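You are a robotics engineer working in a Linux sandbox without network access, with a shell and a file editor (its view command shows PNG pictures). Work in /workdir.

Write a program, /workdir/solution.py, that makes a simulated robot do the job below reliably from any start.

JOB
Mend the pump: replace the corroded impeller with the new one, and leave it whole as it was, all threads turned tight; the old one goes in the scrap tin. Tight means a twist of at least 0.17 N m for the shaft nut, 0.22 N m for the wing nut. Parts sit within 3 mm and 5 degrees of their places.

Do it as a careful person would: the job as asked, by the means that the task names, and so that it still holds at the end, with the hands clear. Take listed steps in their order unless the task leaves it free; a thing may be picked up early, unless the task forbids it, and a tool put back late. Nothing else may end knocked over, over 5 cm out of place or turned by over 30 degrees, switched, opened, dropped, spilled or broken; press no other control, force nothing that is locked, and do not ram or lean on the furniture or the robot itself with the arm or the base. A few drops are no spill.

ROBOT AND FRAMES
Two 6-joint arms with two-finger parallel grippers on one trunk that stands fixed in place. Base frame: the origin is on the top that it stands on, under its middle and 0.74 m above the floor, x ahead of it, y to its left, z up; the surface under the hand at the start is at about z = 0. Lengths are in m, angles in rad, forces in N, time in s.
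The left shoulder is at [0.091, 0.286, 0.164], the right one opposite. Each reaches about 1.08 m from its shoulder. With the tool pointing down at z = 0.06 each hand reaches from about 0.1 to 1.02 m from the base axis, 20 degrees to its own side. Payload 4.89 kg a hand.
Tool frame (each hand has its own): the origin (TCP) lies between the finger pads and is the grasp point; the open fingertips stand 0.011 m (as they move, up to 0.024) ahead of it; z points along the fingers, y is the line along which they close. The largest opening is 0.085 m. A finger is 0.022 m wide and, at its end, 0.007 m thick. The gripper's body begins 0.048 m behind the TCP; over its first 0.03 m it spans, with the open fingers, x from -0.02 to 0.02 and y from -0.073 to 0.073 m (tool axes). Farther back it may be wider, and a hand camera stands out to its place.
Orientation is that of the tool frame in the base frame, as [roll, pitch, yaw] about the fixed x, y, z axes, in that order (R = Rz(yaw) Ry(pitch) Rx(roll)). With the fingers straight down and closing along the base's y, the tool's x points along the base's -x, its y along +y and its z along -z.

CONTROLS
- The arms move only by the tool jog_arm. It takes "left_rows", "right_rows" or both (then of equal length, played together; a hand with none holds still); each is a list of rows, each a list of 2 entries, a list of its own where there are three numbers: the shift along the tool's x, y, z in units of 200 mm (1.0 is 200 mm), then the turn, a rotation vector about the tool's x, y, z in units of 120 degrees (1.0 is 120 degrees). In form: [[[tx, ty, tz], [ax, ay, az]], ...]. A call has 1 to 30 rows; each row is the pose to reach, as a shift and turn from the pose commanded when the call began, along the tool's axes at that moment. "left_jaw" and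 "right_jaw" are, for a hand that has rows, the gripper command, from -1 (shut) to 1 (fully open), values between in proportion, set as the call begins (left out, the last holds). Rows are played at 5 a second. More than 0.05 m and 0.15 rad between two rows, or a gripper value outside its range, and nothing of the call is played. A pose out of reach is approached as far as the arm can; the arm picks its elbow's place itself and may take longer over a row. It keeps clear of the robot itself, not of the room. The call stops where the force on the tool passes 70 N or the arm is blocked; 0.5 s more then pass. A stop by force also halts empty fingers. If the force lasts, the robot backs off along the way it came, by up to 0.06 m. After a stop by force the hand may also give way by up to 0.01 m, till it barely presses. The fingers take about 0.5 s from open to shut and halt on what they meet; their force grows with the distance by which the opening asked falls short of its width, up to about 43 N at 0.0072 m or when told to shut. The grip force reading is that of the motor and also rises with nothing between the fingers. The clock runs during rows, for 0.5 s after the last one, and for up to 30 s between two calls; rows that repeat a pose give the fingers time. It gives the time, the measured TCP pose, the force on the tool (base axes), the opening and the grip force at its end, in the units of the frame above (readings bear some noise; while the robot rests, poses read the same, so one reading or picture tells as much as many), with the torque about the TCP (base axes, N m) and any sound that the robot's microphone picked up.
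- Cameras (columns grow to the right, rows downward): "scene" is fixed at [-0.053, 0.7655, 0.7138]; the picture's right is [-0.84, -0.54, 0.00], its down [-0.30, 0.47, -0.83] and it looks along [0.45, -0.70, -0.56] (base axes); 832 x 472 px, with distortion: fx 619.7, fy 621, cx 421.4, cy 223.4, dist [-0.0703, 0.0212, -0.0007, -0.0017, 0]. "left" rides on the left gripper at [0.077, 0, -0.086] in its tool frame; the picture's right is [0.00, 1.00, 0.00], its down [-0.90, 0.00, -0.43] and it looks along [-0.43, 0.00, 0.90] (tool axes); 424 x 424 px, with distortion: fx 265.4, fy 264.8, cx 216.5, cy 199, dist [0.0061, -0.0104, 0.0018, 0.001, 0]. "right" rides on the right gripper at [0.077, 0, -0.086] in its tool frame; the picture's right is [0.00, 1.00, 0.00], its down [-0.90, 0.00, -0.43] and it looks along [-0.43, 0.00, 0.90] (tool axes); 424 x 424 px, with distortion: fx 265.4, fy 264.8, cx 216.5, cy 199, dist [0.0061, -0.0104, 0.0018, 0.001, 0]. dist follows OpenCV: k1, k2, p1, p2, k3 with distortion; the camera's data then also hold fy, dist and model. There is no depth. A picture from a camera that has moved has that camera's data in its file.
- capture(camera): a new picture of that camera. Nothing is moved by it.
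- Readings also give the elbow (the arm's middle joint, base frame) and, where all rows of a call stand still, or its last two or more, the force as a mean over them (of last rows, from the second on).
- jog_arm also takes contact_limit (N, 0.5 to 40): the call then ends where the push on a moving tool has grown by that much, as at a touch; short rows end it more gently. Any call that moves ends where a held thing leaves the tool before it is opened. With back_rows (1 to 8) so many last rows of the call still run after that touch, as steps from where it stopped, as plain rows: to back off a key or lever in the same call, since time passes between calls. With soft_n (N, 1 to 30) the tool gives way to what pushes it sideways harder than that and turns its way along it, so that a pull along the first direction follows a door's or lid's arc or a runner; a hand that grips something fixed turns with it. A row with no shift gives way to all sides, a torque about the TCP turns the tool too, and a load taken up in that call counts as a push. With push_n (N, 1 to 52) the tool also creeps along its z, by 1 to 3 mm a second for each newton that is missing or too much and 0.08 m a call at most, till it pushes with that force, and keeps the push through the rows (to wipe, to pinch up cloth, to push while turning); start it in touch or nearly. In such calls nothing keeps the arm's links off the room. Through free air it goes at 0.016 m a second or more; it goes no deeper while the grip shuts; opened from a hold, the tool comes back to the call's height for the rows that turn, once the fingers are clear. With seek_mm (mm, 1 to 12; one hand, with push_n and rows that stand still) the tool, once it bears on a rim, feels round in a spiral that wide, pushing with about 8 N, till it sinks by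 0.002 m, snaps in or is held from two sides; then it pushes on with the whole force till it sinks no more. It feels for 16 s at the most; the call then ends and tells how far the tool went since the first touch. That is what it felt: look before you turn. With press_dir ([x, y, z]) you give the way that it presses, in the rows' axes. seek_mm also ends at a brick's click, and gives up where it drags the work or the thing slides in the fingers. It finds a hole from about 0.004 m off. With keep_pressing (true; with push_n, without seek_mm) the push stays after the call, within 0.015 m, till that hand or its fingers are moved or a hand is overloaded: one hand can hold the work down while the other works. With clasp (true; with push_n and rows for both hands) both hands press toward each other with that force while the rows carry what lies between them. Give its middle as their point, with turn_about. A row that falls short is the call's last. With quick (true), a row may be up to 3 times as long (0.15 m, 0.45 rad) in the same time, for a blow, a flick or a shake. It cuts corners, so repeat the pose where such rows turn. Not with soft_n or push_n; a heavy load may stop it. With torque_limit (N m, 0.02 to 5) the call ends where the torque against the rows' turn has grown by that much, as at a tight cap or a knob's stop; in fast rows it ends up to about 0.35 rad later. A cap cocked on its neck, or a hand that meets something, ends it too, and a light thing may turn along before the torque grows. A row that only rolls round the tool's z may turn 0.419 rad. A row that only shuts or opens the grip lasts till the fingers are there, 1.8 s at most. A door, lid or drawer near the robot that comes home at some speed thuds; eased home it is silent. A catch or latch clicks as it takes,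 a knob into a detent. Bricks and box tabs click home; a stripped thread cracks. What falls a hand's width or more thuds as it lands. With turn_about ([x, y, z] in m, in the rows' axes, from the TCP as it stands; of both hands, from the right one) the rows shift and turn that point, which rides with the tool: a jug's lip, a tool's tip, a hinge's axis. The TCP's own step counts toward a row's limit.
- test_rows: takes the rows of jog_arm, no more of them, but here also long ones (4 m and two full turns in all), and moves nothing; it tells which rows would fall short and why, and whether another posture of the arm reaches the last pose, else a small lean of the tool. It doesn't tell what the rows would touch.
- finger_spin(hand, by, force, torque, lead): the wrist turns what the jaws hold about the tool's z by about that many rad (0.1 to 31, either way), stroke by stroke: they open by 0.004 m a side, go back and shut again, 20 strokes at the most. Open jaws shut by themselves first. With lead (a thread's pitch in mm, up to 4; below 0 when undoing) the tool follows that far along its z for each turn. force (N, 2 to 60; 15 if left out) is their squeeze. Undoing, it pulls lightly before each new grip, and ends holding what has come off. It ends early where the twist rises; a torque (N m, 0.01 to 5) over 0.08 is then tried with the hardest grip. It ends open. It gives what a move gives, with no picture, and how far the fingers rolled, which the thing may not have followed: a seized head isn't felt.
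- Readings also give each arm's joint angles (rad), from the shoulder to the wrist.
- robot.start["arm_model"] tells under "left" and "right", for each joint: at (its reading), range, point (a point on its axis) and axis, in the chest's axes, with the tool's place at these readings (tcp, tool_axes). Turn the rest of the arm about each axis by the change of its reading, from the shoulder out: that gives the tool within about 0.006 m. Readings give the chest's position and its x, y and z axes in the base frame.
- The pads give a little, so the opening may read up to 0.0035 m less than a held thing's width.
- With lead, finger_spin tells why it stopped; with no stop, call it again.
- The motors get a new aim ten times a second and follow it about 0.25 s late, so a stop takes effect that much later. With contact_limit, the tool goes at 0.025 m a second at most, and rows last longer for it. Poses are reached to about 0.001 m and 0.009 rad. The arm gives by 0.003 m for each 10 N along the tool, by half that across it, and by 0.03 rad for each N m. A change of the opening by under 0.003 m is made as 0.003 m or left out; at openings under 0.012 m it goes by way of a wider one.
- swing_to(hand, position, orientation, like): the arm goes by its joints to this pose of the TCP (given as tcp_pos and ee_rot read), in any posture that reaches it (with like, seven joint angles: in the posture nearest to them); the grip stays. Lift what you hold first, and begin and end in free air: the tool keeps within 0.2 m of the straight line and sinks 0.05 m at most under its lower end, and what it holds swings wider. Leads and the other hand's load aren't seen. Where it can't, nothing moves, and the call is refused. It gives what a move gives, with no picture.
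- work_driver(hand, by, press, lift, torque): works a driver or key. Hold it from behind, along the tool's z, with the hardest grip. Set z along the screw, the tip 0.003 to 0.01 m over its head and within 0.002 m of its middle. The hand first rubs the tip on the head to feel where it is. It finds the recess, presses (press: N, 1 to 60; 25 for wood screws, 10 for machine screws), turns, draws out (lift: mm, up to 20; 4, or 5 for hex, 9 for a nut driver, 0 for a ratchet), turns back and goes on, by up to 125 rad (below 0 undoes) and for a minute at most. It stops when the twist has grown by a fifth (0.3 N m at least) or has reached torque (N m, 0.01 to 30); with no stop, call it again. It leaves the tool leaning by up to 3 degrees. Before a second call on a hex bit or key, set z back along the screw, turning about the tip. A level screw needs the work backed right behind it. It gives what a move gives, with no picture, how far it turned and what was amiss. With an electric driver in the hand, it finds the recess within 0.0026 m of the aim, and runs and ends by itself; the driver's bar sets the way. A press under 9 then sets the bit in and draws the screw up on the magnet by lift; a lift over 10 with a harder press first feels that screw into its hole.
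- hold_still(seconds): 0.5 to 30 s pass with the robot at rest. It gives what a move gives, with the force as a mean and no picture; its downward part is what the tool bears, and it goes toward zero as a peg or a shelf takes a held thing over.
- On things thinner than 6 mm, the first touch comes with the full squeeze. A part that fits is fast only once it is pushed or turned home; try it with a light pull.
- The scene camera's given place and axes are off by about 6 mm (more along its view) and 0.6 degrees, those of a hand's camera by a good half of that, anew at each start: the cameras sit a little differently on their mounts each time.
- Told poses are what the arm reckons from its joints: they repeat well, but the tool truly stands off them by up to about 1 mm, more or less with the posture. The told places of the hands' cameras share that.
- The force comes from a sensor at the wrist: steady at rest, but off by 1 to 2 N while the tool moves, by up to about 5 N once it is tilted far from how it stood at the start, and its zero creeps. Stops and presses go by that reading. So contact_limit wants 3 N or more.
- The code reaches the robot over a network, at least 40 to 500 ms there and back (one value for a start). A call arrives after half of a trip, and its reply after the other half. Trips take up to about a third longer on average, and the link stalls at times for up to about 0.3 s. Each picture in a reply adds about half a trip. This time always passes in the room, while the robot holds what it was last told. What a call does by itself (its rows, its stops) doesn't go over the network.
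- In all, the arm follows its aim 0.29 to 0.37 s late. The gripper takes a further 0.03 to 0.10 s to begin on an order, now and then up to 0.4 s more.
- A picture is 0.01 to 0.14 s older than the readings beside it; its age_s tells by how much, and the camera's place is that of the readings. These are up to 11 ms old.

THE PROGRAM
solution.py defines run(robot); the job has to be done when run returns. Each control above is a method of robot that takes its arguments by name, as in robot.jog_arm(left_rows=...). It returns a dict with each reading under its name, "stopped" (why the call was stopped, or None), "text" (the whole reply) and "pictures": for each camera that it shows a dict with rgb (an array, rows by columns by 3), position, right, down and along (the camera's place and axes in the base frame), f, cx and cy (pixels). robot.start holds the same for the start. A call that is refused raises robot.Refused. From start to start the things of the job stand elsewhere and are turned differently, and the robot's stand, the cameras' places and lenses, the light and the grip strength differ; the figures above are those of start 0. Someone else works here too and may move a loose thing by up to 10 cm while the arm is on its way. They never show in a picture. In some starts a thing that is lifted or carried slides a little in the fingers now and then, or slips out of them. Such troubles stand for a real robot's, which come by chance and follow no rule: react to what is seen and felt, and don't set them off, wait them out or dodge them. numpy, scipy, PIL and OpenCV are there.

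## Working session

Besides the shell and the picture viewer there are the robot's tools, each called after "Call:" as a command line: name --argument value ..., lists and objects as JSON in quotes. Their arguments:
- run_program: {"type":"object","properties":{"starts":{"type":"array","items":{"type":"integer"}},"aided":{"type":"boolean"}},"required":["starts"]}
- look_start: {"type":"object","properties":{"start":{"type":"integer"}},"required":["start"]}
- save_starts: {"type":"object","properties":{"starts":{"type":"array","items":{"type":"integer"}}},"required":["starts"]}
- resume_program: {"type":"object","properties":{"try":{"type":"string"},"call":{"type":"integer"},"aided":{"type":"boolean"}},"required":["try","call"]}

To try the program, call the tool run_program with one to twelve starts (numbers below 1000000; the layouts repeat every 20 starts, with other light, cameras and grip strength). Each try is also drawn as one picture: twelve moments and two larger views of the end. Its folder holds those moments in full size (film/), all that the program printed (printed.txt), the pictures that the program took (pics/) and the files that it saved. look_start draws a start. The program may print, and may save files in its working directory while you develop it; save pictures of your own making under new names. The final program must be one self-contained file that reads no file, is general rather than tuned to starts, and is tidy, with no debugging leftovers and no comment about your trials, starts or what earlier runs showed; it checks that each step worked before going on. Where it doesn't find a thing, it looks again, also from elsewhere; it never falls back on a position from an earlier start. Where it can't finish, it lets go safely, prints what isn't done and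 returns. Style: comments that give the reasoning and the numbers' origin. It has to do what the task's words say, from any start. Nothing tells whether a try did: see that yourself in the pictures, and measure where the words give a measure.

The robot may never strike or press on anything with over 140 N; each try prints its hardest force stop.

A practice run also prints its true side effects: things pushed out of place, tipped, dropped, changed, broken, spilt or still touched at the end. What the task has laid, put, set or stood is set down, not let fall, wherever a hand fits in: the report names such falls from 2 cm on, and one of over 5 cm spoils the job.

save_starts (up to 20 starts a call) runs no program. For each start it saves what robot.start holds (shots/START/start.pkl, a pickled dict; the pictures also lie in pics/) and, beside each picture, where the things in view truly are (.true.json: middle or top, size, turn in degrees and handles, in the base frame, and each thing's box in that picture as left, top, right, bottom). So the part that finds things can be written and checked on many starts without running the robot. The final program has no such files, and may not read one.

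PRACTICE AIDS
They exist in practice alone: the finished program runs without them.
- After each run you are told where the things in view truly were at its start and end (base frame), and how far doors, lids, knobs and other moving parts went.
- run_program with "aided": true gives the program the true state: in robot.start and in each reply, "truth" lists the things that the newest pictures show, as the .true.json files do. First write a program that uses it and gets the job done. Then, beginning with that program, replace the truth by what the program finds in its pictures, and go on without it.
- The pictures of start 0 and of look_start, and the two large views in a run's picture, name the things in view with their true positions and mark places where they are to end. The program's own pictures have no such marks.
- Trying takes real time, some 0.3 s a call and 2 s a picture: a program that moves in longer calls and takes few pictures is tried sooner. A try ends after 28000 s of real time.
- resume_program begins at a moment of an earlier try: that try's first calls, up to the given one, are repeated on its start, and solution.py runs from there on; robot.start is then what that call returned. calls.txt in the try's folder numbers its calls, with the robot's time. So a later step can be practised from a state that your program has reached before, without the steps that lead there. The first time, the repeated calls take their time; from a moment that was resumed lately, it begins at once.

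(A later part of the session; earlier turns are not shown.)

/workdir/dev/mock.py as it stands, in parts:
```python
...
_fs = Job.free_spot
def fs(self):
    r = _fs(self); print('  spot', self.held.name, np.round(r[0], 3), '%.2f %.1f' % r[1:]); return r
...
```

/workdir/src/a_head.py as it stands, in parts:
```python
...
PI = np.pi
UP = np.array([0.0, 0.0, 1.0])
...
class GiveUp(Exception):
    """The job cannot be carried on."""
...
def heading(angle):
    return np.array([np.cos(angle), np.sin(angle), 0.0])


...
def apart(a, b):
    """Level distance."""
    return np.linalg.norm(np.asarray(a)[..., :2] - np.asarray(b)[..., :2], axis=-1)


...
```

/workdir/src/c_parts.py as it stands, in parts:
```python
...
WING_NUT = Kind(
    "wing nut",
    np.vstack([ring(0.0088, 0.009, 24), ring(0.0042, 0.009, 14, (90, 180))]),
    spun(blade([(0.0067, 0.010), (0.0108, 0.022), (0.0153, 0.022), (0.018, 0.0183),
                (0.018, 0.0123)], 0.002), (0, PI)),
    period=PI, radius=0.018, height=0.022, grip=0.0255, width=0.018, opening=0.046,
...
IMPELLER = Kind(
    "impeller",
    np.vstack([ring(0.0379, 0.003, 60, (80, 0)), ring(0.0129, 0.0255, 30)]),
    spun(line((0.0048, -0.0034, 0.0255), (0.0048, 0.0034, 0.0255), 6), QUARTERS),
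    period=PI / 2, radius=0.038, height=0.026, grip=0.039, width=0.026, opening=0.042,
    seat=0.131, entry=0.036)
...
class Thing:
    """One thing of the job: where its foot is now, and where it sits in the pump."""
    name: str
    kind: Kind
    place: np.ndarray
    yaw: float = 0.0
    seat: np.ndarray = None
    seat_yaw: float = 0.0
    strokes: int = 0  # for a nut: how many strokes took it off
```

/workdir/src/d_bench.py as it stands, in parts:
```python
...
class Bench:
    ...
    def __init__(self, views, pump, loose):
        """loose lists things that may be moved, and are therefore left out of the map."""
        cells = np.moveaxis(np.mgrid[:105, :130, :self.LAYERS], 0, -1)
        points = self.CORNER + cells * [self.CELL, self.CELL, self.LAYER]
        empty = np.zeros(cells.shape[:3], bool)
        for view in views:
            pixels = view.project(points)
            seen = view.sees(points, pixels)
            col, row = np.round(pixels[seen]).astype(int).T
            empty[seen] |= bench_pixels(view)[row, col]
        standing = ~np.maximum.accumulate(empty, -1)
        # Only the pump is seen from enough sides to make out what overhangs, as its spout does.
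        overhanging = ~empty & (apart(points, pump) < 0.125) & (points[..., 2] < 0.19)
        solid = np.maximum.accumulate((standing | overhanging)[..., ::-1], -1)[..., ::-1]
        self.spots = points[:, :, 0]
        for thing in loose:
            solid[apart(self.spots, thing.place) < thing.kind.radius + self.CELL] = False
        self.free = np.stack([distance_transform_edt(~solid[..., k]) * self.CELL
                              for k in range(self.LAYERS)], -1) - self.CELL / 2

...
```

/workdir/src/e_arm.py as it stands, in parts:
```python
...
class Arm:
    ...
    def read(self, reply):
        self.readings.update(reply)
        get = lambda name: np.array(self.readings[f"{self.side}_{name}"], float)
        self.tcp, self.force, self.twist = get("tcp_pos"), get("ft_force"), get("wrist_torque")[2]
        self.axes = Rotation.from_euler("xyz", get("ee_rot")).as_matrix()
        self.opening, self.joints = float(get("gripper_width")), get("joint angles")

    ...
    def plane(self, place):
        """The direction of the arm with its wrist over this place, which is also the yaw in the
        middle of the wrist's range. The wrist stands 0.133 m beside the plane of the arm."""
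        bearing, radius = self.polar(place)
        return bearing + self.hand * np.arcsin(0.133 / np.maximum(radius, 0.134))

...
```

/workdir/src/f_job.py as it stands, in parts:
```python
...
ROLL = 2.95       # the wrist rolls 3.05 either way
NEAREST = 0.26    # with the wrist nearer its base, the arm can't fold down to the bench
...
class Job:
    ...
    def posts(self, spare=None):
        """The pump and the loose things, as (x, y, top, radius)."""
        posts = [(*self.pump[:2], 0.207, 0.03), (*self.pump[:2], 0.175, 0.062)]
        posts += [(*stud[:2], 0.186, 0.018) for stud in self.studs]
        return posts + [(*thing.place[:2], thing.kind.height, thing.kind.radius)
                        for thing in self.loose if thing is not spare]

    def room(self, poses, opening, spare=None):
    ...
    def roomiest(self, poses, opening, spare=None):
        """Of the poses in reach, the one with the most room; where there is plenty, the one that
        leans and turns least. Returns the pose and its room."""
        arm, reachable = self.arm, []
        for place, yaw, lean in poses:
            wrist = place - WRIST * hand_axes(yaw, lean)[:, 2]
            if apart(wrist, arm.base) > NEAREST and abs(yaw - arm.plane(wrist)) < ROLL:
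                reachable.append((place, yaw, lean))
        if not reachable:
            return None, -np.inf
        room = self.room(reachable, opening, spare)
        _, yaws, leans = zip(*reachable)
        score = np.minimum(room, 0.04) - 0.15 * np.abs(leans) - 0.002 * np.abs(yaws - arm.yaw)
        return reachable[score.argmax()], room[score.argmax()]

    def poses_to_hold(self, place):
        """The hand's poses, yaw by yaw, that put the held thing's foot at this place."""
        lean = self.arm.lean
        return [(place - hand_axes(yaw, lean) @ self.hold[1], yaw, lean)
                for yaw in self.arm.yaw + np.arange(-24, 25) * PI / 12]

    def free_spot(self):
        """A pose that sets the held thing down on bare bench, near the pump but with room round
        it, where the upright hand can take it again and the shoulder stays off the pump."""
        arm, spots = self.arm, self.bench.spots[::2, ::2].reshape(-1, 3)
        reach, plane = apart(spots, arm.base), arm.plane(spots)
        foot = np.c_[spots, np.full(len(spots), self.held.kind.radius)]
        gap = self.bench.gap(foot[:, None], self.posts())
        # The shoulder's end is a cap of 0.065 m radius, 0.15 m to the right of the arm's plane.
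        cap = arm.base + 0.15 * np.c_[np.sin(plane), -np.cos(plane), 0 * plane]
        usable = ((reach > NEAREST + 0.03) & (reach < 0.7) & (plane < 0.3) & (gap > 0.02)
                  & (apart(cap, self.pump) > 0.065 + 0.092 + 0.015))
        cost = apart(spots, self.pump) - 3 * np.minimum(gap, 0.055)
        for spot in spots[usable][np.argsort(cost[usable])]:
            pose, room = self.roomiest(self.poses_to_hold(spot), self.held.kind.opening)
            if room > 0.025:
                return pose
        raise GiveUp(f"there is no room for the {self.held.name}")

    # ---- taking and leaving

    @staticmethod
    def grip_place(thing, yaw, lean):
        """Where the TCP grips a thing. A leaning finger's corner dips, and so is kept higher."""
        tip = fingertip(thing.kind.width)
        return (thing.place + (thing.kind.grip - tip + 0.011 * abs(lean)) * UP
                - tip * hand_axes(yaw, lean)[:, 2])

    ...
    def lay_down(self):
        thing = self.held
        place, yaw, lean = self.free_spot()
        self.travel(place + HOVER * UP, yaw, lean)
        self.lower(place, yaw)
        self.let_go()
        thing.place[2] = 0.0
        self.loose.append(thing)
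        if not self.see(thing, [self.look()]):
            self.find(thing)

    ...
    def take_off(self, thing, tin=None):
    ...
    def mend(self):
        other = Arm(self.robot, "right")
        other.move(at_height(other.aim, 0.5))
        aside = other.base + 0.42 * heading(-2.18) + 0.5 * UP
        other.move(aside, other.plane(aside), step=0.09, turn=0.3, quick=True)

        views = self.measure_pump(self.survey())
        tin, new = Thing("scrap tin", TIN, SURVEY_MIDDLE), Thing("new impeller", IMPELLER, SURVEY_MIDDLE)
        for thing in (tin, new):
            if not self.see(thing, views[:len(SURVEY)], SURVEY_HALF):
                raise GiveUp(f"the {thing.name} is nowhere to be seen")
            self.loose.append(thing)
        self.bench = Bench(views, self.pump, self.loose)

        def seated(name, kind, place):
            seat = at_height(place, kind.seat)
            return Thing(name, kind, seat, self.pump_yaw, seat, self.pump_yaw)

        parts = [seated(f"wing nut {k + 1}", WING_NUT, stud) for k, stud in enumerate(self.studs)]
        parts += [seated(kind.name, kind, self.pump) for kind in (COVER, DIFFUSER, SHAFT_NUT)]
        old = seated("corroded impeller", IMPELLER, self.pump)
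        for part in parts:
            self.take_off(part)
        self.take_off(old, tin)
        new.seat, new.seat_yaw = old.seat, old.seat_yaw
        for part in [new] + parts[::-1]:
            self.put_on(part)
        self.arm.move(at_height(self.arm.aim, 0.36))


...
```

```bash
cd /workdir && cat src/z_debug.py dev/mock.py build.sh dev/h.py
```

```text
# ======================================================================= development logging
import pickle, os, traceback
_log = open('log.txt', 'w'); _S = {'n': 0, 'truth': {}, 'all': [], 'depth': 0, 't': 0, 'job': None, 'pic': None}
np.set_printoptions(precision=4, suppress=True, linewidth=250)
def _p(*a): print('  ' * _S['depth'] + ' '.join(str(x) for x in a), file=_log, flush=True)
def _fmt(a):
    if isinstance(a, Thing): return '<%s %s %.3f>' % (a.name, np.round(a.place, 4), a.yaw)
    if isinstance(a, (float, np.floating)): return '%.4f' % a
    if isinstance(a, np.ndarray): return str(np.round(a, 4))
    if isinstance(a, (list, tuple)): return '[%d]' % len(a) if len(a) > 4 or (a and isinstance(a[0], View)) else '(' + ', '.join(map(_fmt, a)) + ')'
    return str(a)[:60]
def _true(thing, near):
    names = {'cover': 'pump cover'}; nm = names.get(thing.name, 'wing nut' if thing.kind is WING_NUT else thing.name)
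    out = []
    for t in _S['all']:
        if t['name'] != nm: continue
        c = np.array(t.get('centre', t.get('top')), float)
        if thing.kind is COVER: c = c - 0.014 * heading(np.radians(t['yaw'] + 90))
        c[2] = t['foot_top_z'][0] if 'foot_top_z' in t else 0
        out.append((np.linalg.norm(c - near), c, t))
    return min(out, key=lambda o: o[0])[1:] if out else (None, None)
_REPLAY = None
_tape = []; _rec = open('tape.pkl', 'wb')
def _read_tape(path):
    out = []
    with open(path, 'rb') as fh:
        while True:
            try: out.append(pickle.load(fh))
            except EOFError: return out
class _Robot:
    def __init__(s, r):
        s.r, s.start, s.Refused = r, r.start, r.Refused
        if _REPLAY:
            t = _read_tape('/workdir/runs/%s/tape.pkl' % _REPLAY[0]); s.start = t[0][1]; _tape.extend(t[1:_REPLAY[1] + 1])
        pickle.dump(('start', {k: v for k, v in s.start.items() if k != 'pictures'}), _rec)
    def __getattr__(s, f):
        def call(**kw):
            if _S['n'] < len(_tape):
                g, rep = _tape[_S['n']]; rep = dict(rep)
                assert g == f, ('replay differs', _S['n'], g, f)
                if f == 'capture': rep['pictures'] = {'left': {**rep['pictures']['left'], 'rgb': cv2.imdecode(rep['pictures']['left']['rgb'], 1)}}
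            else: rep = getattr(s.r, f)(**kw)
            keep = dict(rep)
            if f == 'capture': keep['pictures'] = {'left': {**rep['pictures']['left'], 'rgb': cv2.imencode('.png', rep['pictures']['left']['rgb'])[1]}}
            pickle.dump((f, keep), _rec); _rec.flush()
            _S['n'] += 1; _S['t'] = rep.get('t', _S['t'])
            if rep.get('truth'): _S['all'] = rep['truth']
            side = 'right' if 'right_rows' in kw else 'left'
            if f == 'capture':
                job = _S['job']; pic = keep['pictures']['left']; _S['pic'] = _S['n']
                st = {k: v for k, v in {**job.arm.readings, **rep}.items() if k.startswith('left')}
                pickle.dump({'pic': pic, 'truth': rep.get('truth'), 'state': st, 'mount': job.mount, 'held': job.held and job.held.name, 'hold': job.hold, 'stack': [fr.name for fr in traceback.extract_stack()][-9:]}, open('%03d.pkl' % _S['n'], 'wb'))
                _p('#%d t=%.1f capture' % (_S['n'], _S['t']), 'm-c', np.round((job.arm.tcp - job.arm.aim) * 1000, 1))
            elif f == 'jog_arm':
                ex = [l for l in rep['text'].split('\n') if not l.startswith(('t:', 'left_', 'right_', 'chest', 'right joints', 'left joints', 'stopped', 'head'))]
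                job = _S['job']; tr = ''
                if job.held and side == 'left':
                    tcp = np.array(rep['left_tcp_pos']); R = Rotation.from_euler('xyz', rep['left_ee_rot']).as_matrix()
                    c, t = _true(job.held, tcp)
                    if c is not None: tr = 'TRUE-IN-HAND %s tilt %s yaw %.0f' % (np.round((c - tcp) @ R * 1000, 1), t.get('tilt'), wrap(t['yaw'] - np.degrees(yaw_of(R)), 360))
                _p('#%d t=%.1f %s r%d' % (_S['n'], _S['t'], side[0], len(kw[side + '_rows'])), {k.replace(side + '_', ''): (round(v, 2) if isinstance(v, float) else v) for k, v in kw.items() if 'rows' not in k},
                   np.array(rep[side + '_tcp_pos']), 'y%.3f' % yaw_of(Rotation.from_euler('xyz', rep[side + '_ee_rot']).as_matrix()), 'F', np.array(rep[side + '_ft_force']), 'Tz', rep[side + '_wrist_torque'][2], 'w', rep[side + '_gripper_width'], 'g', rep[side + '_grip_force'],
                   ('STOP ' + rep['stopped'][11:70]) if rep['stopped'] else '', ('TEXT %s' % ex) if ex else '', tr)
            else: _p('#%d %s' % (_S['n'], f), rep['text'][:200])
            return rep
        return call
_agree = agreement
def agreement(*a):
    _S['agree'] = _agree(*a); return _S['agree']
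def _wrap(name):
    f = getattr(Job, name)
    def g(self, *a, **k):
        _S['job'] = self
        quiet = name in ('see', 'check_hold', 'free_spot')
        if not quiet: _p('>', name, *map(_fmt, a))
        before = a[0].place.copy() if name == 'see' else self.hold if name == 'check_hold' else None
        _S['depth'] += 1
        try: r = f(self, *a, **k)
        except Exception as e: _p('!! %s: %s' % (type(e).__name__, e)); raise
        finally: _S['depth'] -= 1
        if name == 'see':
            c, t = _true(a[0], a[0].place)
            _p('SEE', a[0].name, r, 'pic', _S['pic'], 'agree %.2f' % _S['agree'], np.round(a[0].place, 4), '%.3f' % a[0].yaw, 'moved', np.round((a[0].place - before)[:2] * 1000, 1), '' if c is None else 'err %s dyaw %.1f tilt %s' % (np.round((a[0].place - c) * 1000, 1), wrap(np.degrees(a[0].yaw) - t['yaw'], 30 if a[0].kind is COVER else 90), t.get('tilt')))
        elif name == 'check_hold':
            _p('HOLD', self.held and self.held.name, r, 'pic', _S['pic'], 'agree %.2f' % _S['agree'], np.round(self.hold[1] * 1000, 2), 'change', np.round((self.hold[1] - before[1]) * 1000, 2), np.round(Rotation.from_matrix(self.hold[0] @ before[0].T).as_rotvec(), 3))
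        elif name == 'measure_pump': _p('PUMP', self.pump, '%.4f' % self.pump_yaw, np.round(self.mount * 1000, 1), 'agree %.2f' % _S['agree'])
        elif name in ('free_spot', 'tighten', 'comes_free'): _p('=', name, _fmt(r))
        return r
    setattr(Job, name, g)
for _n in [n for n, v in vars(Job).items() if callable(v) and not isinstance(v, staticmethod) and n not in ('__init__', 'look', 'look_from', 'posts', 'room', 'roomiest', 'poses_to_hold', 'stroke_ends', 'note_hold')]: _wrap(_n)
_run = run
def run(robot):
    try: _run(_Robot(robot))
    except Exception: _p(traceback.format_exc()); print(traceback.format_exc()[-600:])
    print('t', _S['t'], 'calls', _S['n'])
# crude kinematic stand-in for the robot, to catch slips of the pen before a real run
import sys, os, pickle, numpy as np
os.makedirs('/workdir/tmp/mock', exist_ok=True); os.chdir('/workdir/tmp/mock')
exec(open('/workdir/solution.py').read().split('# ======================================================================= development')[0])
start = int(sys.argv[1])
def L(n):
    d = pickle.load(open('/workdir/runs/012_start%d/%s.pkl' % (start, n), 'rb')); return d
class Mock:
    class Refused(Exception): pass
    def __init__(s):
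        s.start = pickle.load(open('/workdir/shots/%d/start.pkl' % (start % 20), 'rb'))
        s.st = {k: v for k, v in s.start.items() if k.startswith(('left', 'right'))}
        s.pics = [L('survey%d' % i) for i in range(9)] + [L('calib%d' % i) for i in range(4)]; s.n = 0; s.t = 0; s.calls = 0; s.pulls = 0
        s.yaw = {'left': 0.0, 'right': 0.0}
    def capture(s, camera):
        d = s.pics[min(s.n, 12)]; s.n += 1
        s.shown = d
        return {'pictures': {'left': d['pic']}, **s.st}
    def jog_arm(s, **kw):
        side = 'left' if 'left_rows' in kw else 'right'; rows = kw[side + '_rows']; assert len(rows) <= 30
        p0 = np.array(s.st[side + '_tcp_pos']); R0 = Rotation.from_euler('xyz', s.st[side + '_ee_rot']).as_matrix(); p, R = p0, R0
        stop = None; fn = [f.f_code.co_name for f in frames()]
        for sh, tn in rows:
            q = p0 + R0 @ np.array(sh) * 0.2; Q = R0 @ rot(np.array(tn) * np.radians(120)); k = 3 if kw.get('quick') else 1
            assert np.linalg.norm(q - p) < 0.05 * k and Rotation.from_matrix(R.T @ Q).magnitude() < 0.15 * k, (q - p, Rotation.from_matrix(R.T @ Q).magnitude(), fn)
            s.yaw[side] += wrap(yaw_of(Q) - yaw_of(R)); p, R = q, Q
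            th = float(job.arm.plane(p - 0.242 * R[:, 2]))
            if side == 'left': assert abs(s.yaw[side] - th) < 3.05, ('q6', s.yaw[side], th, fn)
        s.t += 0.2 * len(rows) + 0.8; s.calls += 1; T = 0
        if 'contact_limit' in kw and fn[3] == 'lower' and kw['contact_limit'] == 3: p = p + 0.008 * UP; stop = 'asked'
        if 'contact_limit' in kw and 'insert' in fn: p = p + 0.005 * UP; stop = 'asked'
        if 'comes_free' in fn:
            s.pulls += 1
            if 'screw_on' in fn or s.pulls % 5: p = p0; stop = 'asked'
        if 'tighten' in fn: T = 0.5
        if side + '_jaw' in kw:
            w = (kw[side + '_jaw'] + 1) / 2 * 0.085
            if w == 0:
                th = [f.f_locals.get('thing') or f.f_locals.get('nut') for f in frames()]; w = next(t for t in th if t).kind.width
            s.st[side + '_gripper_width'] = w
        s.st[side + '_tcp_pos'] = p; s.st[side + '_ee_rot'] = Rotation.from_matrix(R).as_euler('xyz'); s.st[side + '_wrist_torque'] = [0, 0, T]
        q = [0] * 7; q[6] = s.yaw[side] * (1 if side == 'left' else -1); s.st[side + '_joint angles'] = q
        if '-v' in sys.argv: print(fn[2:5], np.round(p, 3), '%.2f' % s.yaw[side], len(rows))
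        return {'stopped': stop, 'text': '', **s.st}
def frames():
    f = sys._getframe(2); out = []
    while f: out.append(f); f = f.f_back
    return out
m = Mock(); job = Job(m)
def look(self):
    m.capture('left'); d = m.shown; st = d['state']
    return View(d['pic'], np.array(st['left_tcp_pos']), Rotation.from_euler('xyz', st['left_ee_rot']).as_matrix(), st['left_gripper_width'], self.mount)
Job.look = look
_see = Job.see
def see(self, thing, views, half=0.012):
    if self.bench is None: return _see(self, thing, views, half)
    _see(self, Thing('', thing.kind, thing.place), views[:1], min(half, 0.06)); return True
Job.see = see
_ch = Job.check_hold
def ch(self):
    h = self.hold; _ch(self); self.hold = h; return True
Job.check_hold = ch
_fs = Job.free_spot
def fs(self):
    r = _fs(self); print('  spot', self.held.name, np.round(r[0], 3), '%.2f %.1f' % r[1:]); return r
Job.free_spot = fs
_ro = Job.roomiest
def ro(self, poses, opening, spare=None):
    r = _ro(self, poses, opening, spare)
    if spare and spare.name in ('new impeller', 'scrap tin'): print('  room', spare.name, np.round(r[0][0], 3), '%.2f %.1f' % r[0][1:], '%.3f' % r[1])
    return r
Job.roomiest = ro
job.mend(); print(start, 'time', round(m.t), 'calls', m.calls, 'pics', m.n)
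#!/bin/bash
cd /workdir/src; cat a_head.py c_parts.py b_vision.py d_bench.py e_arm.py f_job.py > ../solution.py
[ "$1" = final ] || cat z_debug.py >> ../solution.py
python -m py_compile ../solution.py && wc -l ../solution.py
import pickle, glob, sys, time
exec(''.join(open('/workdir/src/' + f).read() for f in ['a_head.py', 'c_parts.py', 'b_vision.py', 'd_bench.py']))
np.set_printoptions(precision=4, suppress=True, linewidth=200)
CAL = {0: np.array([-1.4754, 1.5233, -2.8354, -0.6316, 6.4989, 0.4272, 3.2326]) / 1000,
       4: np.array([0.6307, 0.5824, 0.2512, -2.5307, 5.6171, 4.531, 4.6457]) / 1000,
       6: np.array([3.0902, -1.6261, -0.2567, -1.859, 2.9656, 5.4831, 1.8125]) / 1000,
       7: np.array([2.7416, -2.7644, 4.4334, -2.4353, 4.752, -3.9652, 3.2672]) / 1000}
def load(f, mount=None):
    d = pickle.load(open('/workdir/runs/' + f + '.pkl', 'rb')); st = d['state']
    if d['pic']['rgb'].ndim < 3: d['pic']['rgb'] = cv2.imdecode(d['pic']['rgb'], 1)
    if mount is None: mount = d.get('mount', CAL.get(int(f.split('start')[1].split('/')[0]), np.zeros(7)))
    v = View(d['pic'], np.array(st['left_tcp_pos']), Rotation.from_euler('xyz', st['left_ee_rot']).as_matrix(), st['left_gripper_width'], mount)
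    v.truth = d.get('truth'); v.name = f; v.state = st; v.d = d
    return v
def overlay(v, E, R, t, size=420, pad=12, text=''):
    i, uv, nrm = v.visible(E, R, t)
    if len(uv) == 0: uv = np.array([[0, 0], [423, 423.]])
    lo = np.maximum(uv.min(0) - pad, 0).astype(int); hi = np.minimum(uv.max(0) + pad, 423).astype(int)
    scale = size / max(hi - lo)
    im = cv2.resize(v.rgb[lo[1]:hi[1], lo[0]:hi[0]], None, fx=scale, fy=scale, interpolation=cv2.INTER_CUBIC)
    for p in (uv - lo + 0.5) * scale - 0.5: cv2.circle(im, (int(p[0] * 16), int(p[1] * 16)), 20, (255, 0, 0), -1, cv2.LINE_AA, 4)
    cv2.putText(im, v.name[-30:] + ' ' + text, (2, 10), 0, 0.35, (255, 255, 0))
    return im
def montage(ims, cols, out='/workdir/tmp/m1.png'):
    w = max(i.shape[1] for i in ims); h = max(i.shape[0] for i in ims)
    W = np.zeros((h * ((len(ims) + cols - 1) // cols), w * cols, 3), np.uint8)
    for k, im in enumerate(ims): W[k // cols * h:k // cols * h + im.shape[0], k % cols * w:k % cols * w + im.shape[1]] = im
    cv2.imwrite(out, W[..., ::-1])
def truth_of(V, name):
    for v in V[::-1]:
        for t in v.truth or []:
            if t['name'] == name: return t
```

```bash
cd /workdir && sed -i "s/fn\[3\] == 'lower'/'lower' in fn/" dev/mock.py && ./build.sh && (time python dev/mock.py 20) 2>&1 | tail -30
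```

```text
1137 ../solution.py
  spot wing nut 1 [0.12  0.11  0.025] -0.21 0.0
  spot wing nut 2 [0.38  0.31  0.026] -2.51 0.0
  spot wing nut 3 [0.46  0.25  0.026] 1.58 0.0
  spot cover [0.6   0.17  0.058] -0.48 0.0
  spot diffuser plate [0.48  0.37  0.033] -0.48 0.0
  spot shaft nut [0.36  0.37  0.026] 1.58 0.0
  room scrap tin [ 0.283 -0.196  0.043] -0.48 0.0 0.057
  room new impeller [ 0.266 -0.038  0.041] -1.20 -0.3 0.010
  spot new impeller [ 0.154 -0.006  0.041] -3.82 -0.3
  room new impeller [ 0.154 -0.006  0.041] -3.82 -0.3 0.032
20 time 1056 calls 417 pics 65

real	0m4.917s
user	0m5.036s
sys	0m0.128s
```

View /workdir/start0/pics/000_scene.png

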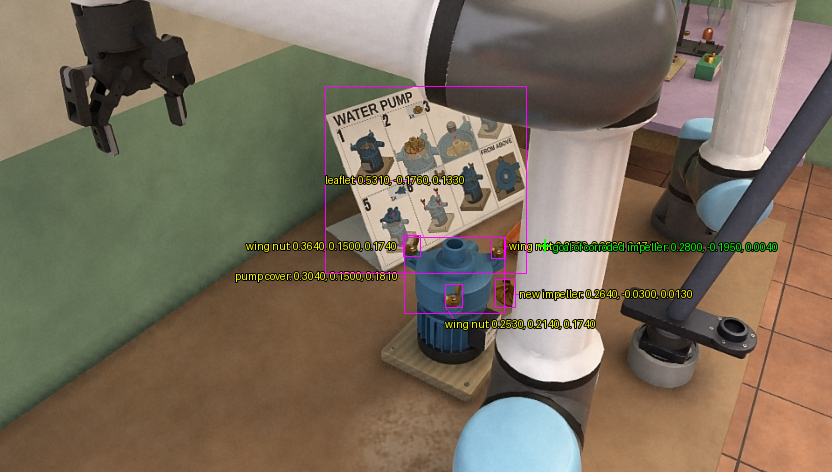

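```bash
cd /workdir && cat >> dev/mock.py <<'EOF'
if '-m' in sys.argv:
    top = (job.bench.free < 0).sum(-1)
    im = cv2.applyColorMap((top * 17).astype(np.uint8), cv2.COLORMAP_JET)[::-1, ::-1]
    im = cv2.resize(im, None, fx=6, fy=6, interpolation=cv2.INTER_NEAREST)
    cv2.imwrite('/workdir/tmp/map%d.png' % start, im)
    i, j = np.round((job.pump - job.bench.CORNER)[:2] / 0.01).astype(int)
    print(top[i - 14:i + 15, j - 14:j + 15][::-1, ::-1] * 2)
EOF
sed -i 's/^start = int/np.set_printoptions(linewidth=250)\nstart = int/' dev/mock.py; python dev/mock.py 20 -m | tail -30
```

```text
20 time 1056 calls 417 pics 65
[[ 0  0  0  0  0  0  0  0  0  0  0  0  0  0  0  0  0  0  0  0  0  0  0  0  0  0  0  0  0]
 [ 0  0  0  0  0  0  0  0  0  0  0  0  0  0  0  0  0  0  0  0  0  0  0  0  0  0  0  0  0]
 [ 0  0  0  0  0  0  0  0  0  0  0  0  0  0  0  0  0  0  0  0  0  0  0  0  0  0  0  0  0]
 [ 0  0  0  0  0  0  0  0  0  0  0  0  0  0  0  0  0  0  0  0  0  0  0  0  0  0  0  0  0]
 [ 0  0  0  0  0  0  0  0  0  0  0  0  0  0  0  0  0  0  0  0  0  0  0  0  0  0  0  0  0]
 [ 0  0  0  0  0  0  0  0  0  0  0  0  0  0  0  0  0  0  0  0  0  0  0  0  0  0  0  0  0]
 [ 0  0  0  0  0  0  2  4  4  4  4  4  4 18 18 18  4  4  4  4  4  4  2  0  0  0  0  0  0]
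 [ 0  0  0  0  0  0  4  4  6  6  8  8  8 20 20 20  8  8  8  8  8  6  4  0  0  0  0  0  0]
 [ 0  0  0  0  0  0  4  4 10 12 12  8 14 18 18 18 14 12 10 10 10  8  4  0  0  0  0  0  0]
 [ 0  0  0  0  0  0  4  6 10 12 14 16 18 18 20 18 18 16 14 14 12  8  4  0  0  0  0  0  0]
 [ 0  0  0  0  0  0  4  6 10 14 18 18 18 20 22 20 20 18 18 16 12  8  4  0  0  0  0  0  0]
 [ 0  0  0  0  0  0  4  6 10 16 18 20 20 20 22 22 20 20 18 18 16 16 16 16  0  0  0  0  0]
 [ 0  0  0  0  0  0  4  8 12 18 18 20 20 22 22 22 22 20 20 18 18 18 18 16  0  0  0  0  0]
 [ 0  0  0  0  0  0  4 10 16 18 20 20 22 22 24 24 22 22 20 20 16 16 18 16  0  0  0  0  0]
 [ 4  0  0  0  0  0  6 12 16 18 20 20 22 22 24 24 24 22 20 20 16 12  6  0  0  0  0  0  0]
 [ 0  0  0  0  0  0  6 12 16 18 20 22 22 22 24 24 22 22 22 20 16 12  6  0  0  0  0  0  0]
 [ 0  0 12  6  0  0  6 14 18 18 20 20 22 22 22 22 22 20 22 20 18 14  8  0  0  0  0  0  0]
 [ 4  0  2  0  0  0 10 18 18 20 18 20 20 20 20 20 20 20 18 20 20 18  4  0  0  0  0  0  0]
 [ 4  0  0  0  0  0 18 18 20 20 18 18 18 20 20 20 20 18 18 20 20 18 20  0  0  0  0  0  0]
 [ 0  2  0 10  0  0  4  6  8 12 14 18 18 18 18 18 18 18 16 16 12  8  4  0  0  0  0  0  0]
 [ 0  2  4  0  0  0  4  6  8 10 12 14 14 16 16 16 14 14 12 12  8  8  4  0  0  0  0  0  0]
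 [ 0  2  0  0  0  0  4  6  8 10  8  8 10 10 12 12 10  8  6  6  6  6  4  0  0  0  0  0  0]
 [ 0  0  0  0  0  0  2  4  4  4  4  4  4  6  6  6  4  4  4  4  4  4  2  0  0  0  0  0  0]
 [ 0  0  0  0  0  0  0  0  0  0  0  0  0  0  0  0  0  0  0  0  0  0  0  0  0  0  0  0  0]
 [ 0  0  0  0  0  0  0  0  0  0  0  0  0  0  0  0  0  0  0  0  0  0  0  0  0  0  0  0  0]
 [ 0  0  0  0  0  0  0  0  0  0  0  0  0  0  0  0  0  0  0  0  0  0  0  0  0  0  0  0  0]
 [ 0  0  0  0  0  0  0  0  0  0  0  0  0  0  0  0  0  0  0  0  0  0  0  0  0  0  0  0  0]
 [ 0  0  0  0  0  0  0  0  0  0  0  0  0  0  0  0  0  0  0  0  0  0  0  0  0  0  0  0  0]
 [ 0  0  0  0  0  0  0  0  0  0  0  0  0  0  0  0  0  0  0  0  0  0  0  0  0  0  0  0  0]]
```

```bash
cd /workdir && python - <<'EOF'
import re
p='src/d_bench.py'; s=open(p).read()
s=s.replace("""        overhanging = ~empty & (apart(points, pump) < 0.125) & (points[..., 2] < 0.19)
        solid = np.maximum.accumulate((standing | overhanging)[..., ::-1], -1)[..., ::-1]
""","""        # Its body ends under 0.17 m; the parts on it are no fixtures.
        solid = np.where(apart(points, pump) < 0.125, ~empty & (points[..., 2] < 0.17), standing)
        solid = np.maximum.accumulate(solid[..., ::-1], -1)[..., ::-1]
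""")
open(p,'w').write(s)
p='src/f_job.py'; s=open(p).read()
s=s.replace("""        posts = [(*self.pump[:2], 0.207, 0.03), (*self.pump[:2], 0.175, 0.062)]
        posts += [(*stud[:2], 0.186, 0.018) for stud in self.studs]
        return posts + [(*thing.place[:2], thing.kind.height, thing.kind.radius)
                        for thing in self.loose if thing is not spare]
""","""        posts = [(*self.pump[:2], 0.175, 0.08)]
        return posts + [(*thing.place[:2], thing.place[2] + thing.kind.height, thing.kind.radius)
                        for thing in self.things if thing not in (spare, self.held)]
""")
s=s.replace("""        old = seated("corroded impeller", IMPELLER, self.pump)
""","""        old = seated("corroded impeller", IMPELLER, self.pump)
        self.things = parts + [old, new, tin]
""")
s=s.replace("""(plane < 0.3) & (gap > 0.02)
""","""(plane < 0.3) & (gap > 0.02)
                  & (spots[:, 0] > arm.base[0] + 0.2)
""")
open(p,'w').write(s)
EOF
./build.sh; for s in 20 22 25 27 29 30 31 32 34 36 38 39; do python dev/mock.py $s 2>&1 | tail -12 | sed 's/  spot //; s/  room/ROOM/' | tr '\n' ';' | tr -s ' '; echo; done
```

```text
1139 ../solution.py
wing nut 1 [0.38 0.33 0.026] 2.14 0.0;wing nut 2 [0.48 0.29 0.026] 1.16 0.0;wing nut 3 [0.54 0.21 0.026] 0.79 0.0;cover [0.56 0.43 0.058] -0.48 0.0;diffuser plate [0.46 0.13 0.033] -3.10 0.0;shaft nut [ 0.36 -0.01 0.026] 1.32 0.0;ROOM scrap tin [ 0.283 -0.196 0.043] -0.48 0.0 0.057;ROOM new impeller [ 0.264 -0.031 0.039] 0.90 0.0 0.045;20 time 1003 calls 395 pics 63;
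wing nut 1 [0.42 0.27 0.026] -1.06 0.0;wing nut 2 [0.52 0.25 0.026] 1.06 0.0;wing nut 3 [0.36 0.35 0.026] 0.78 0.0;cover [0.52 0.41 0.058] -0.54 0.0;diffuser plate [ 0.4 -0.09 0.033] -0.27 0.0;shaft nut [0.5 0.19 0.026] -2.14 0.0;ROOM scrap tin [ 0.226 -0.07 0.043] 0.25 0.0 0.047;ROOM new impeller [0.203 0.094 0.039] 0.31 0.0 0.015;22 time 1004 calls 397 pics 63;
wing nut 1 [0.32 0.27 0.026] -1.43 0.0;wing nut 2 [0.42 0.23 0.026] 0.90 0.0;wing nut 3 [0.5 0.11 0.026] -0.70 0.0;cover [0.42 0.39 0.058] -0.69 0.0;diffuser plate [0.4 0.11 0.033] -2.52 0.0;shaft nut [0.5 0.21 0.026] 2.43 0.0;ROOM scrap tin [ 0.292 -0.085 0.043] 1.15 0.0 0.042;ROOM new impeller [0.202 0.245 0.041] -1.74 -0.3 -0.010;new impeller [0.577 0.284 0.041] -2.01 -0.3;ROOM new impeller [0.58 0.29 0.039] -0.70 0.0 0.048;25 time 1046 calls 413 pics 65;
wing nut 1 [0.34 0.33 0.026] 0.31 0.0;wing nut 2 [0.46 0.31 0.026] 1.16 0.0;wing nut 3 [0.54 0.25 0.026] -1.04 0.0;cover [0.56 0.43 0.058] -0.49 0.0;diffuser plate [0.64 0.27 0.033] -0.49 0.0;shaft nut [0.46 0.23 0.026] -1.04 0.0;ROOM scrap tin [ 0.228 -0.144 0.043] -0.49 0.0 0.076;ROOM new impeller [0.339 0.015 0.039] 1.44 0.0 0.002;27 time 1017 calls 399 pics 63;
wing nut 1 [0.36 0.31 0.026] -1.21 0.0;wing nut 2 [0.46 0.33 0.026] 1.75 0.0;wing nut 3 [0.54 0.29 0.026] 0.88 0.0;cover [0.66 0.17 0.058] -0.42 0.0;diffuser plate [ 0.4 -0.03 0.033] 0.89 0.0;shaft nut [ 0.28 -0.01 0.026] 1.65 0.0;ROOM scrap tin [ 0.331 -0.189 0.043] -0.42 0.0 0.059;ROOM new impeller [0.498 0.147 0.039] -2.85 0.0 0.031;29 time 1003 calls 396 pics 63;
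wing nut 1 [0.34 0.33 0.025] 0.52 0.0;wing nut 2 [0.44 0.29 0.026] 1.08 0.0;wing nut 3 [0.5 0.21 0.026] -1.14 0.0;cover [ 0.28 -0.23 0.058] -0.56 0.0;diffuser plate [0.48 0.41 0.033] -0.56 0.0;shaft nut [0.38 0.21 0.026] -2.95 0.0;ROOM scrap tin [ 0.215 -0.013 0.043] 1.27 0.0 0.042;ROOM new impeller [0.357 0.048 0.039] 1.73 0.0 0.002;30 time 1034 calls 402 pics 63;
Traceback (most recent call last):; File "/workdir/dev/mock.py", line 74, in <module>; job.mend(); print(start, 'time', round(m.t), 'calls', m.calls, 'pics', m.n); ~~~~~~~~^^; File "<string>", line 1028, in mend; File "<string>", line 990, in take_off; File "<string>", line 797, in lay_down; File "/workdir/dev/mock.py", line 66, in fs; r = _fs(self); print(' spot', self.held.name, np.round(r[0], 3), '%.2f %.1f' % r[1:]); return r; File "<string>", line 725, in free_spot;GiveUp: there is no room for the wing nut 1;
wing nut 3 [0.48 0.27 0.026] 0.59 0.0;Traceback (most recent call last):; File "/workdir/dev/mock.py", line 74, in <module>; job.mend(); print(start, 'time', round(m.t), 'calls', m.calls, 'pics', m.n); ~~~~~~~~^^; File "<string>", line 1028, in mend; File "<string>", line 990, in take_off; File "<string>", line 797, in lay_down; File "/workdir/dev/mock.py", line 66, in fs; r = _fs(self); print(' spot', self.held.name, np.round(r[0], 3), '%.2f %.1f' % r[1:]); return r; File "<string>", line 725, in free_spot;GiveUp: there is no room for the cover;
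wing nut 1 [0.52 0.25 0.026] 1.04 0.0;wing nut 2 [0.58 0.17 0.026] 1.06 0.0;wing nut 3 [0.6 0.07 0.026] 0.26 0.0;cover [0.48 0.41 0.058] -0.54 0.0;diffuser plate [0.5 0.09 0.033] -2.63 0.0;shaft nut [0.5 0.19 0.026] -2.14 0.0;ROOM scrap tin [ 0.29 -0.166 0.043] -0.54 0.0 0.053;ROOM new impeller [0.395 0.249 0.039] -1.37 0.0 0.032;34 time 1012 calls 398 pics 63;
wing nut 3 [0.54 0.35 0.026] -1.04 0.0;Traceback (most recent call last):; File "/workdir/dev/mock.py", line 74, in <module>; job.mend(); print(start, 'time', round(m.t), 'calls', m.calls, 'pics', m.n); ~~~~~~~~^^; File "<string>", line 1028, in mend; File "<string>", line 990, in take_off; File "<string>", line 797, in lay_down; File "/workdir/dev/mock.py", line 66, in fs; r = _fs(self); print(' spot', self.held.name, np.round(r[0], 3), '%.2f %.1f' % r[1:]); return r; File "<string>", line 725, in free_spot;GiveUp: there is no room for the cover;
wing nut 3 [0.54 0.35 0.026] -1.03 0.0;Traceback (most recent call last):; File "/workdir/dev/mock.py", line 74, in <module>; job.mend(); print(start, 'time', round(m.t), 'calls', m.calls, 'pics', m.n); ~~~~~~~~^^; File "<string>", line 1028, in mend; File "<string>", line 990, in take_off; File "<string>", line 797, in lay_down; File "/workdir/dev/mock.py", line 66, in fs; r = _fs(self); print(' spot', self.held.name, np.round(r[0], 3), '%.2f %.1f' % r[1:]); return r; File "<string>", line 725, in free_spot;GiveUp: there is no room for the cover;
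wing nut 3 [0.48 0.27 0.026] 0.58 0.0;Traceback (most recent call last):; File "/workdir/dev/mock.py", line 74, in <module>; job.mend(); print(start, 'time', round(m.t), 'calls', m.calls, 'pics', m.n); ~~~~~~~~^^; File "<string>", line 1028, in mend; File "<string>", line 990, in take_off; File "<string>", line 797, in lay_down; File "/workdir/dev/mock.py", line 66, in fs; r = _fs(self); print(' spot', self.held.name, np.round(r[0], 3), '%.2f %.1f' % r[1:]); return r; File "<string>", line 725, in free_spot;GiveUp: there is no room for the cover;
```

```bash
cd /workdir && cat > dev/maps.py <<'EOF'
import subprocess, sys
src = open('/workdir/dev/mock.py').read()
ims = []
for st in [20,22,25,27,29,30,31,32,34,36,38,39]:
    sys.argv = ['x', str(st)]; G = {}
    try: exec(src.replace("print(", "(lambda *a: 0)("), G)
    except Exception as e: print(st, e)
    job = G['job']; np = G['np']; cv2 = G['cv2']; apart = G['apart']
    top = (job.bench.free < 0).sum(-1)
    im = cv2.applyColorMap((top * 17).astype(np.uint8), cv2.COLORMAP_JET); im[top == 0] = 255
    sp = job.bench.spots; arm = job.arm; plane = arm.plane(sp)
    cap = arm.base + 0.15 * np.stack([np.sin(plane), -np.cos(plane), 0 * plane], -1)
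    ok = (apart(sp, arm.base) > 0.29) & (apart(sp, arm.base) < 0.7) & (apart(cap, job.pump) > 0.172) & (plane < 0.3)
    im[(top == 0) & ~ok] = 200
    im = np.ascontiguousarray(cv2.resize(im[::-1, ::-1], None, fx=3, fy=3, interpolation=cv2.INTER_NEAREST))
    px = lambda p: (int((129.5 - (p[1] + 0.55) / 0.01) * 3), int((104.5 - (p[0] + 0.2) / 0.01) * 3))
    for t in job.things: cv2.circle(im, px(t.place), int(t.kind.radius * 300), (0, 0, 0), 1)
    cv2.circle(im, px(arm.base), 22, (255, 0, 255), 2); cv2.putText(im, str(st), (5, 20), 0, 0.7, (255, 255, 255), 2)
    ims.append(im)
cv2.imwrite('/workdir/tmp/m1.png', np.vstack([np.hstack(ims[k:k + 4]) for k in (0, 4, 8)]))
EOF
python dev/maps.py
```

```text
31 there is no room for the wing nut 1
32 there is no room for the cover
36 there is no room for the cover
38 there is no room for the cover
39 there is no room for the cover
```

View /workdir/tmp/m1.png

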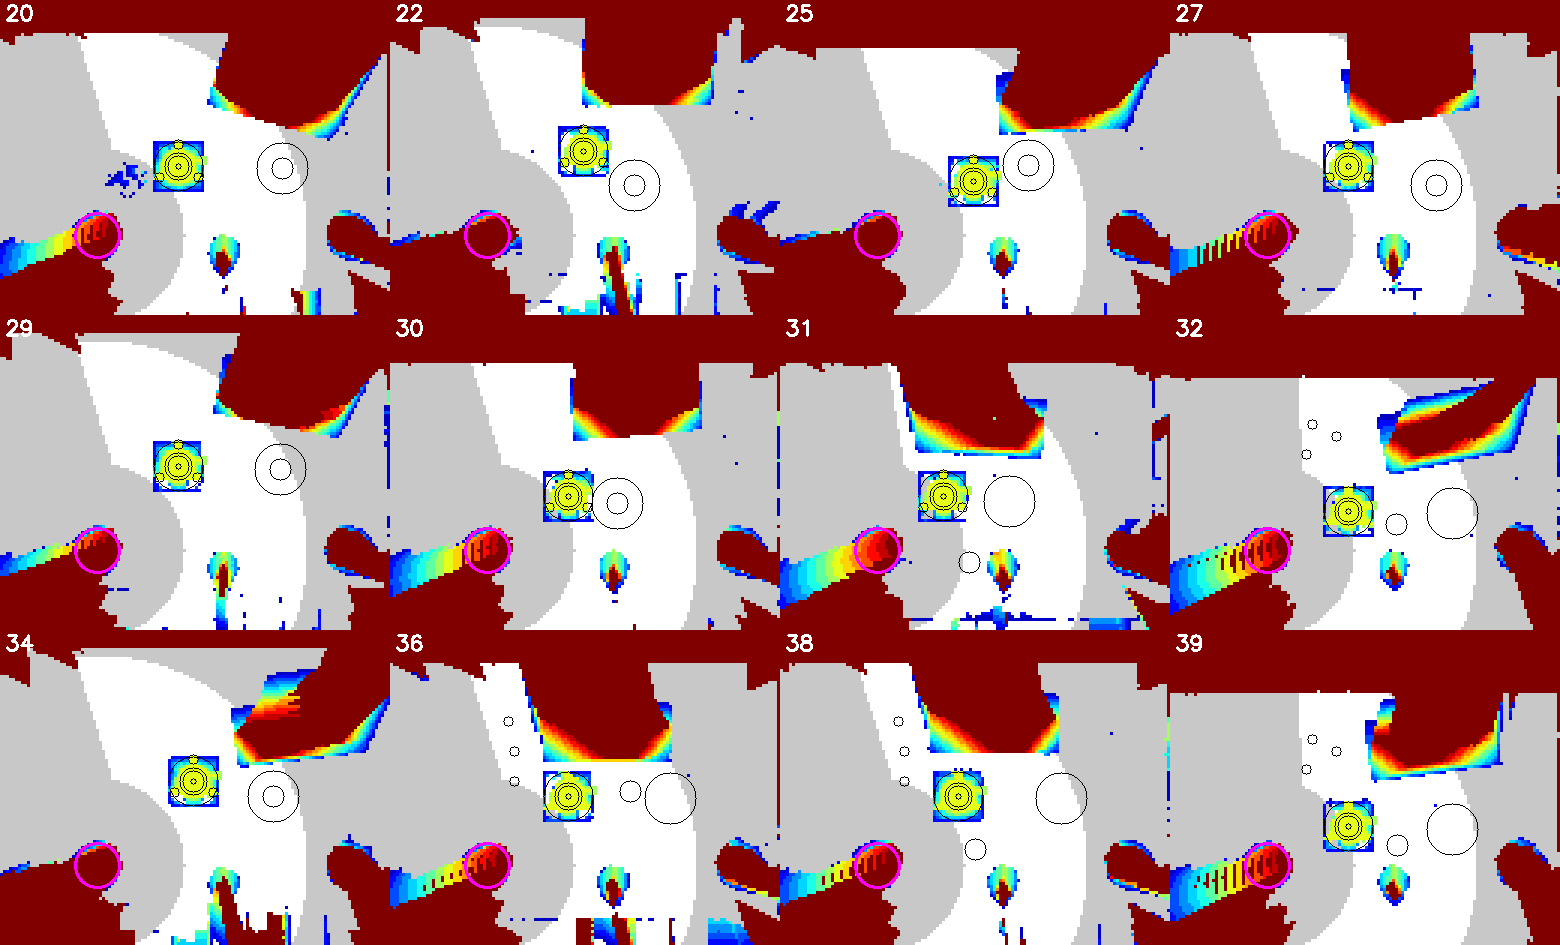

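```bash
cd /workdir && python - <<'EOF'
p='src/f_job.py'; s=open(p).read()
a=s.index("    def free_spot(self):"); b=s.index("    # ---- taking and leaving")
s=s[:a]+'''    def widest_swing(self):
        """How far left the arm may turn before its shoulder, a cap of 0.065 m radius that stands
        0.15 m to the right of the arm's plane, comes within 0.015 m of the pump."""
        planes = np.arange(-1.0, 0.9, 0.01)
        caps = self.arm.base + 0.15 * np.array([heading(plane - PI / 2) for plane in planes])
        gaps = [apart(caps, stud) - WING_NUT.radius for stud in self.studs]
        gap = np.min(gaps + [apart(caps, self.pump) - 0.062], 0) - 0.065
        return min(planes[gap < 0.015], default=planes[-1])

    def free_spot(self, thing):
        """A place for the thing on bare bench, near the pump but with room round it, where the
        upright hand can set it down and take it again."""
        arm, kind, spots = self.arm, thing.kind, self.bench.spots[::2, ::2].reshape(-1, 3)
        reach = apart(spots, arm.base)
        gap = self.bench.gap(np.c_[spots, np.full(len(spots), kind.radius)][:, None],
                             self.posts(thing))
        usable = ((reach > NEAREST + 0.03) & (reach < 0.75) & (gap > 0.015)
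                  & (arm.plane(spots) < self.swing) & (spots[:, 0] > arm.base[0] + 0.12))
        cost = apart(spots, self.pump) - 6 * np.minimum(gap, 0.05)
        for spot in spots[usable][np.argsort(cost[usable])]:
            poses = [(spot + kind.grip * UP, yaw, 0.0) for yaw in np.arange(-PI, PI, PI / 6)]
            if self.roomiest(poses, kind.opening, thing)[1] > 0.02:
                return spot
        raise GiveUp(f"there is no room for the {thing.name}")

'''+s[b:]
s=s.replace("""        posts = [(*self.pump[:2], 0.175, 0.08)]
        return posts + [(*thing.place[:2], thing.place[2] + thing.kind.height, thing.kind.radius)
                        for thing in self.things if thing not in (spare, self.held)]
""","""        posts = [(*self.pump[:2], 0.175, 0.08)]
        for thing in self.things:
            if thing not in (spare, self.held):
                posts += [(*place[:2], place[2] + thing.kind.height, thing.kind.radius)
                          for place in (thing.place, thing.berth) if place is not None]
        return posts
""")
s=s.replace("""            if apart(wrist, arm.base) > NEAREST and abs(yaw - arm.plane(wrist)) < ROLL:
""","""            plane = arm.plane(wrist)
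            if apart(wrist, arm.base) > NEAREST and abs(yaw - plane) < ROLL and plane < self.swing:
""")
s=s.replace("""        place, yaw, lean = self.free_spot()
""","""        spot, thing.berth = self.free_spot(thing) if thing.berth is None else thing.berth, None
        (place, yaw, lean), _ = self.roomiest(self.poses_to_hold(spot), thing.kind.opening)
""")
s=s.replace("""        for part in parts:
            self.take_off(part)
""","""        self.swing = self.widest_swing()
        for part in sorted(parts, key=lambda part: -part.kind.radius):
            part.berth = self.free_spot(part)
        for part in parts:
            self.take_off(part)
""")
open(p,'w').write(s)
p='src/c_parts.py'; s=open(p).read()
s=s.replace("""    strokes: int = 0 ""","""    berth: np.ndarray = None  # the place on the bench that is kept free for it
    strokes: int = 0 """)
open(p,'w').write(s)
p='dev/mock.py'; s=open(p).read()
s=s.replace("""def fs(self):
    r = _fs(self); print('  spot', self.held.name, np.round(r[0], 3), '%.2f %.1f' % r[1:]); return r""","""def fs(self, thing):
    r = _fs(self, thing); SP.append((thing, r)); return r
SP = []""")
open(p,'w').write(s)
p='dev/maps.py'; s=open(p).read()
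s=s.replace("(apart(sp, arm.base) < 0.7) & (apart(cap, job.pump) > 0.172) & (plane < 0.3)","(apart(sp, arm.base) < 0.75) & (plane < job.swing)")
s=s.replace("    cv2.circle(im, px(arm.base)","    for t, r in G['SP']: cv2.circle(im, px(r), int(t.kind.radius * 300), (0, 120, 0), 2)\n    cv2.circle(im, px(arm.base)")
open(p,'w').write(s)
EOF
./build.sh; python dev/maps.py
```

```text
1154 ../solution.py
31 there is no room for the wing nut 3
32 there is no room for the shaft nut
39 there is no room for the wing nut 2
```

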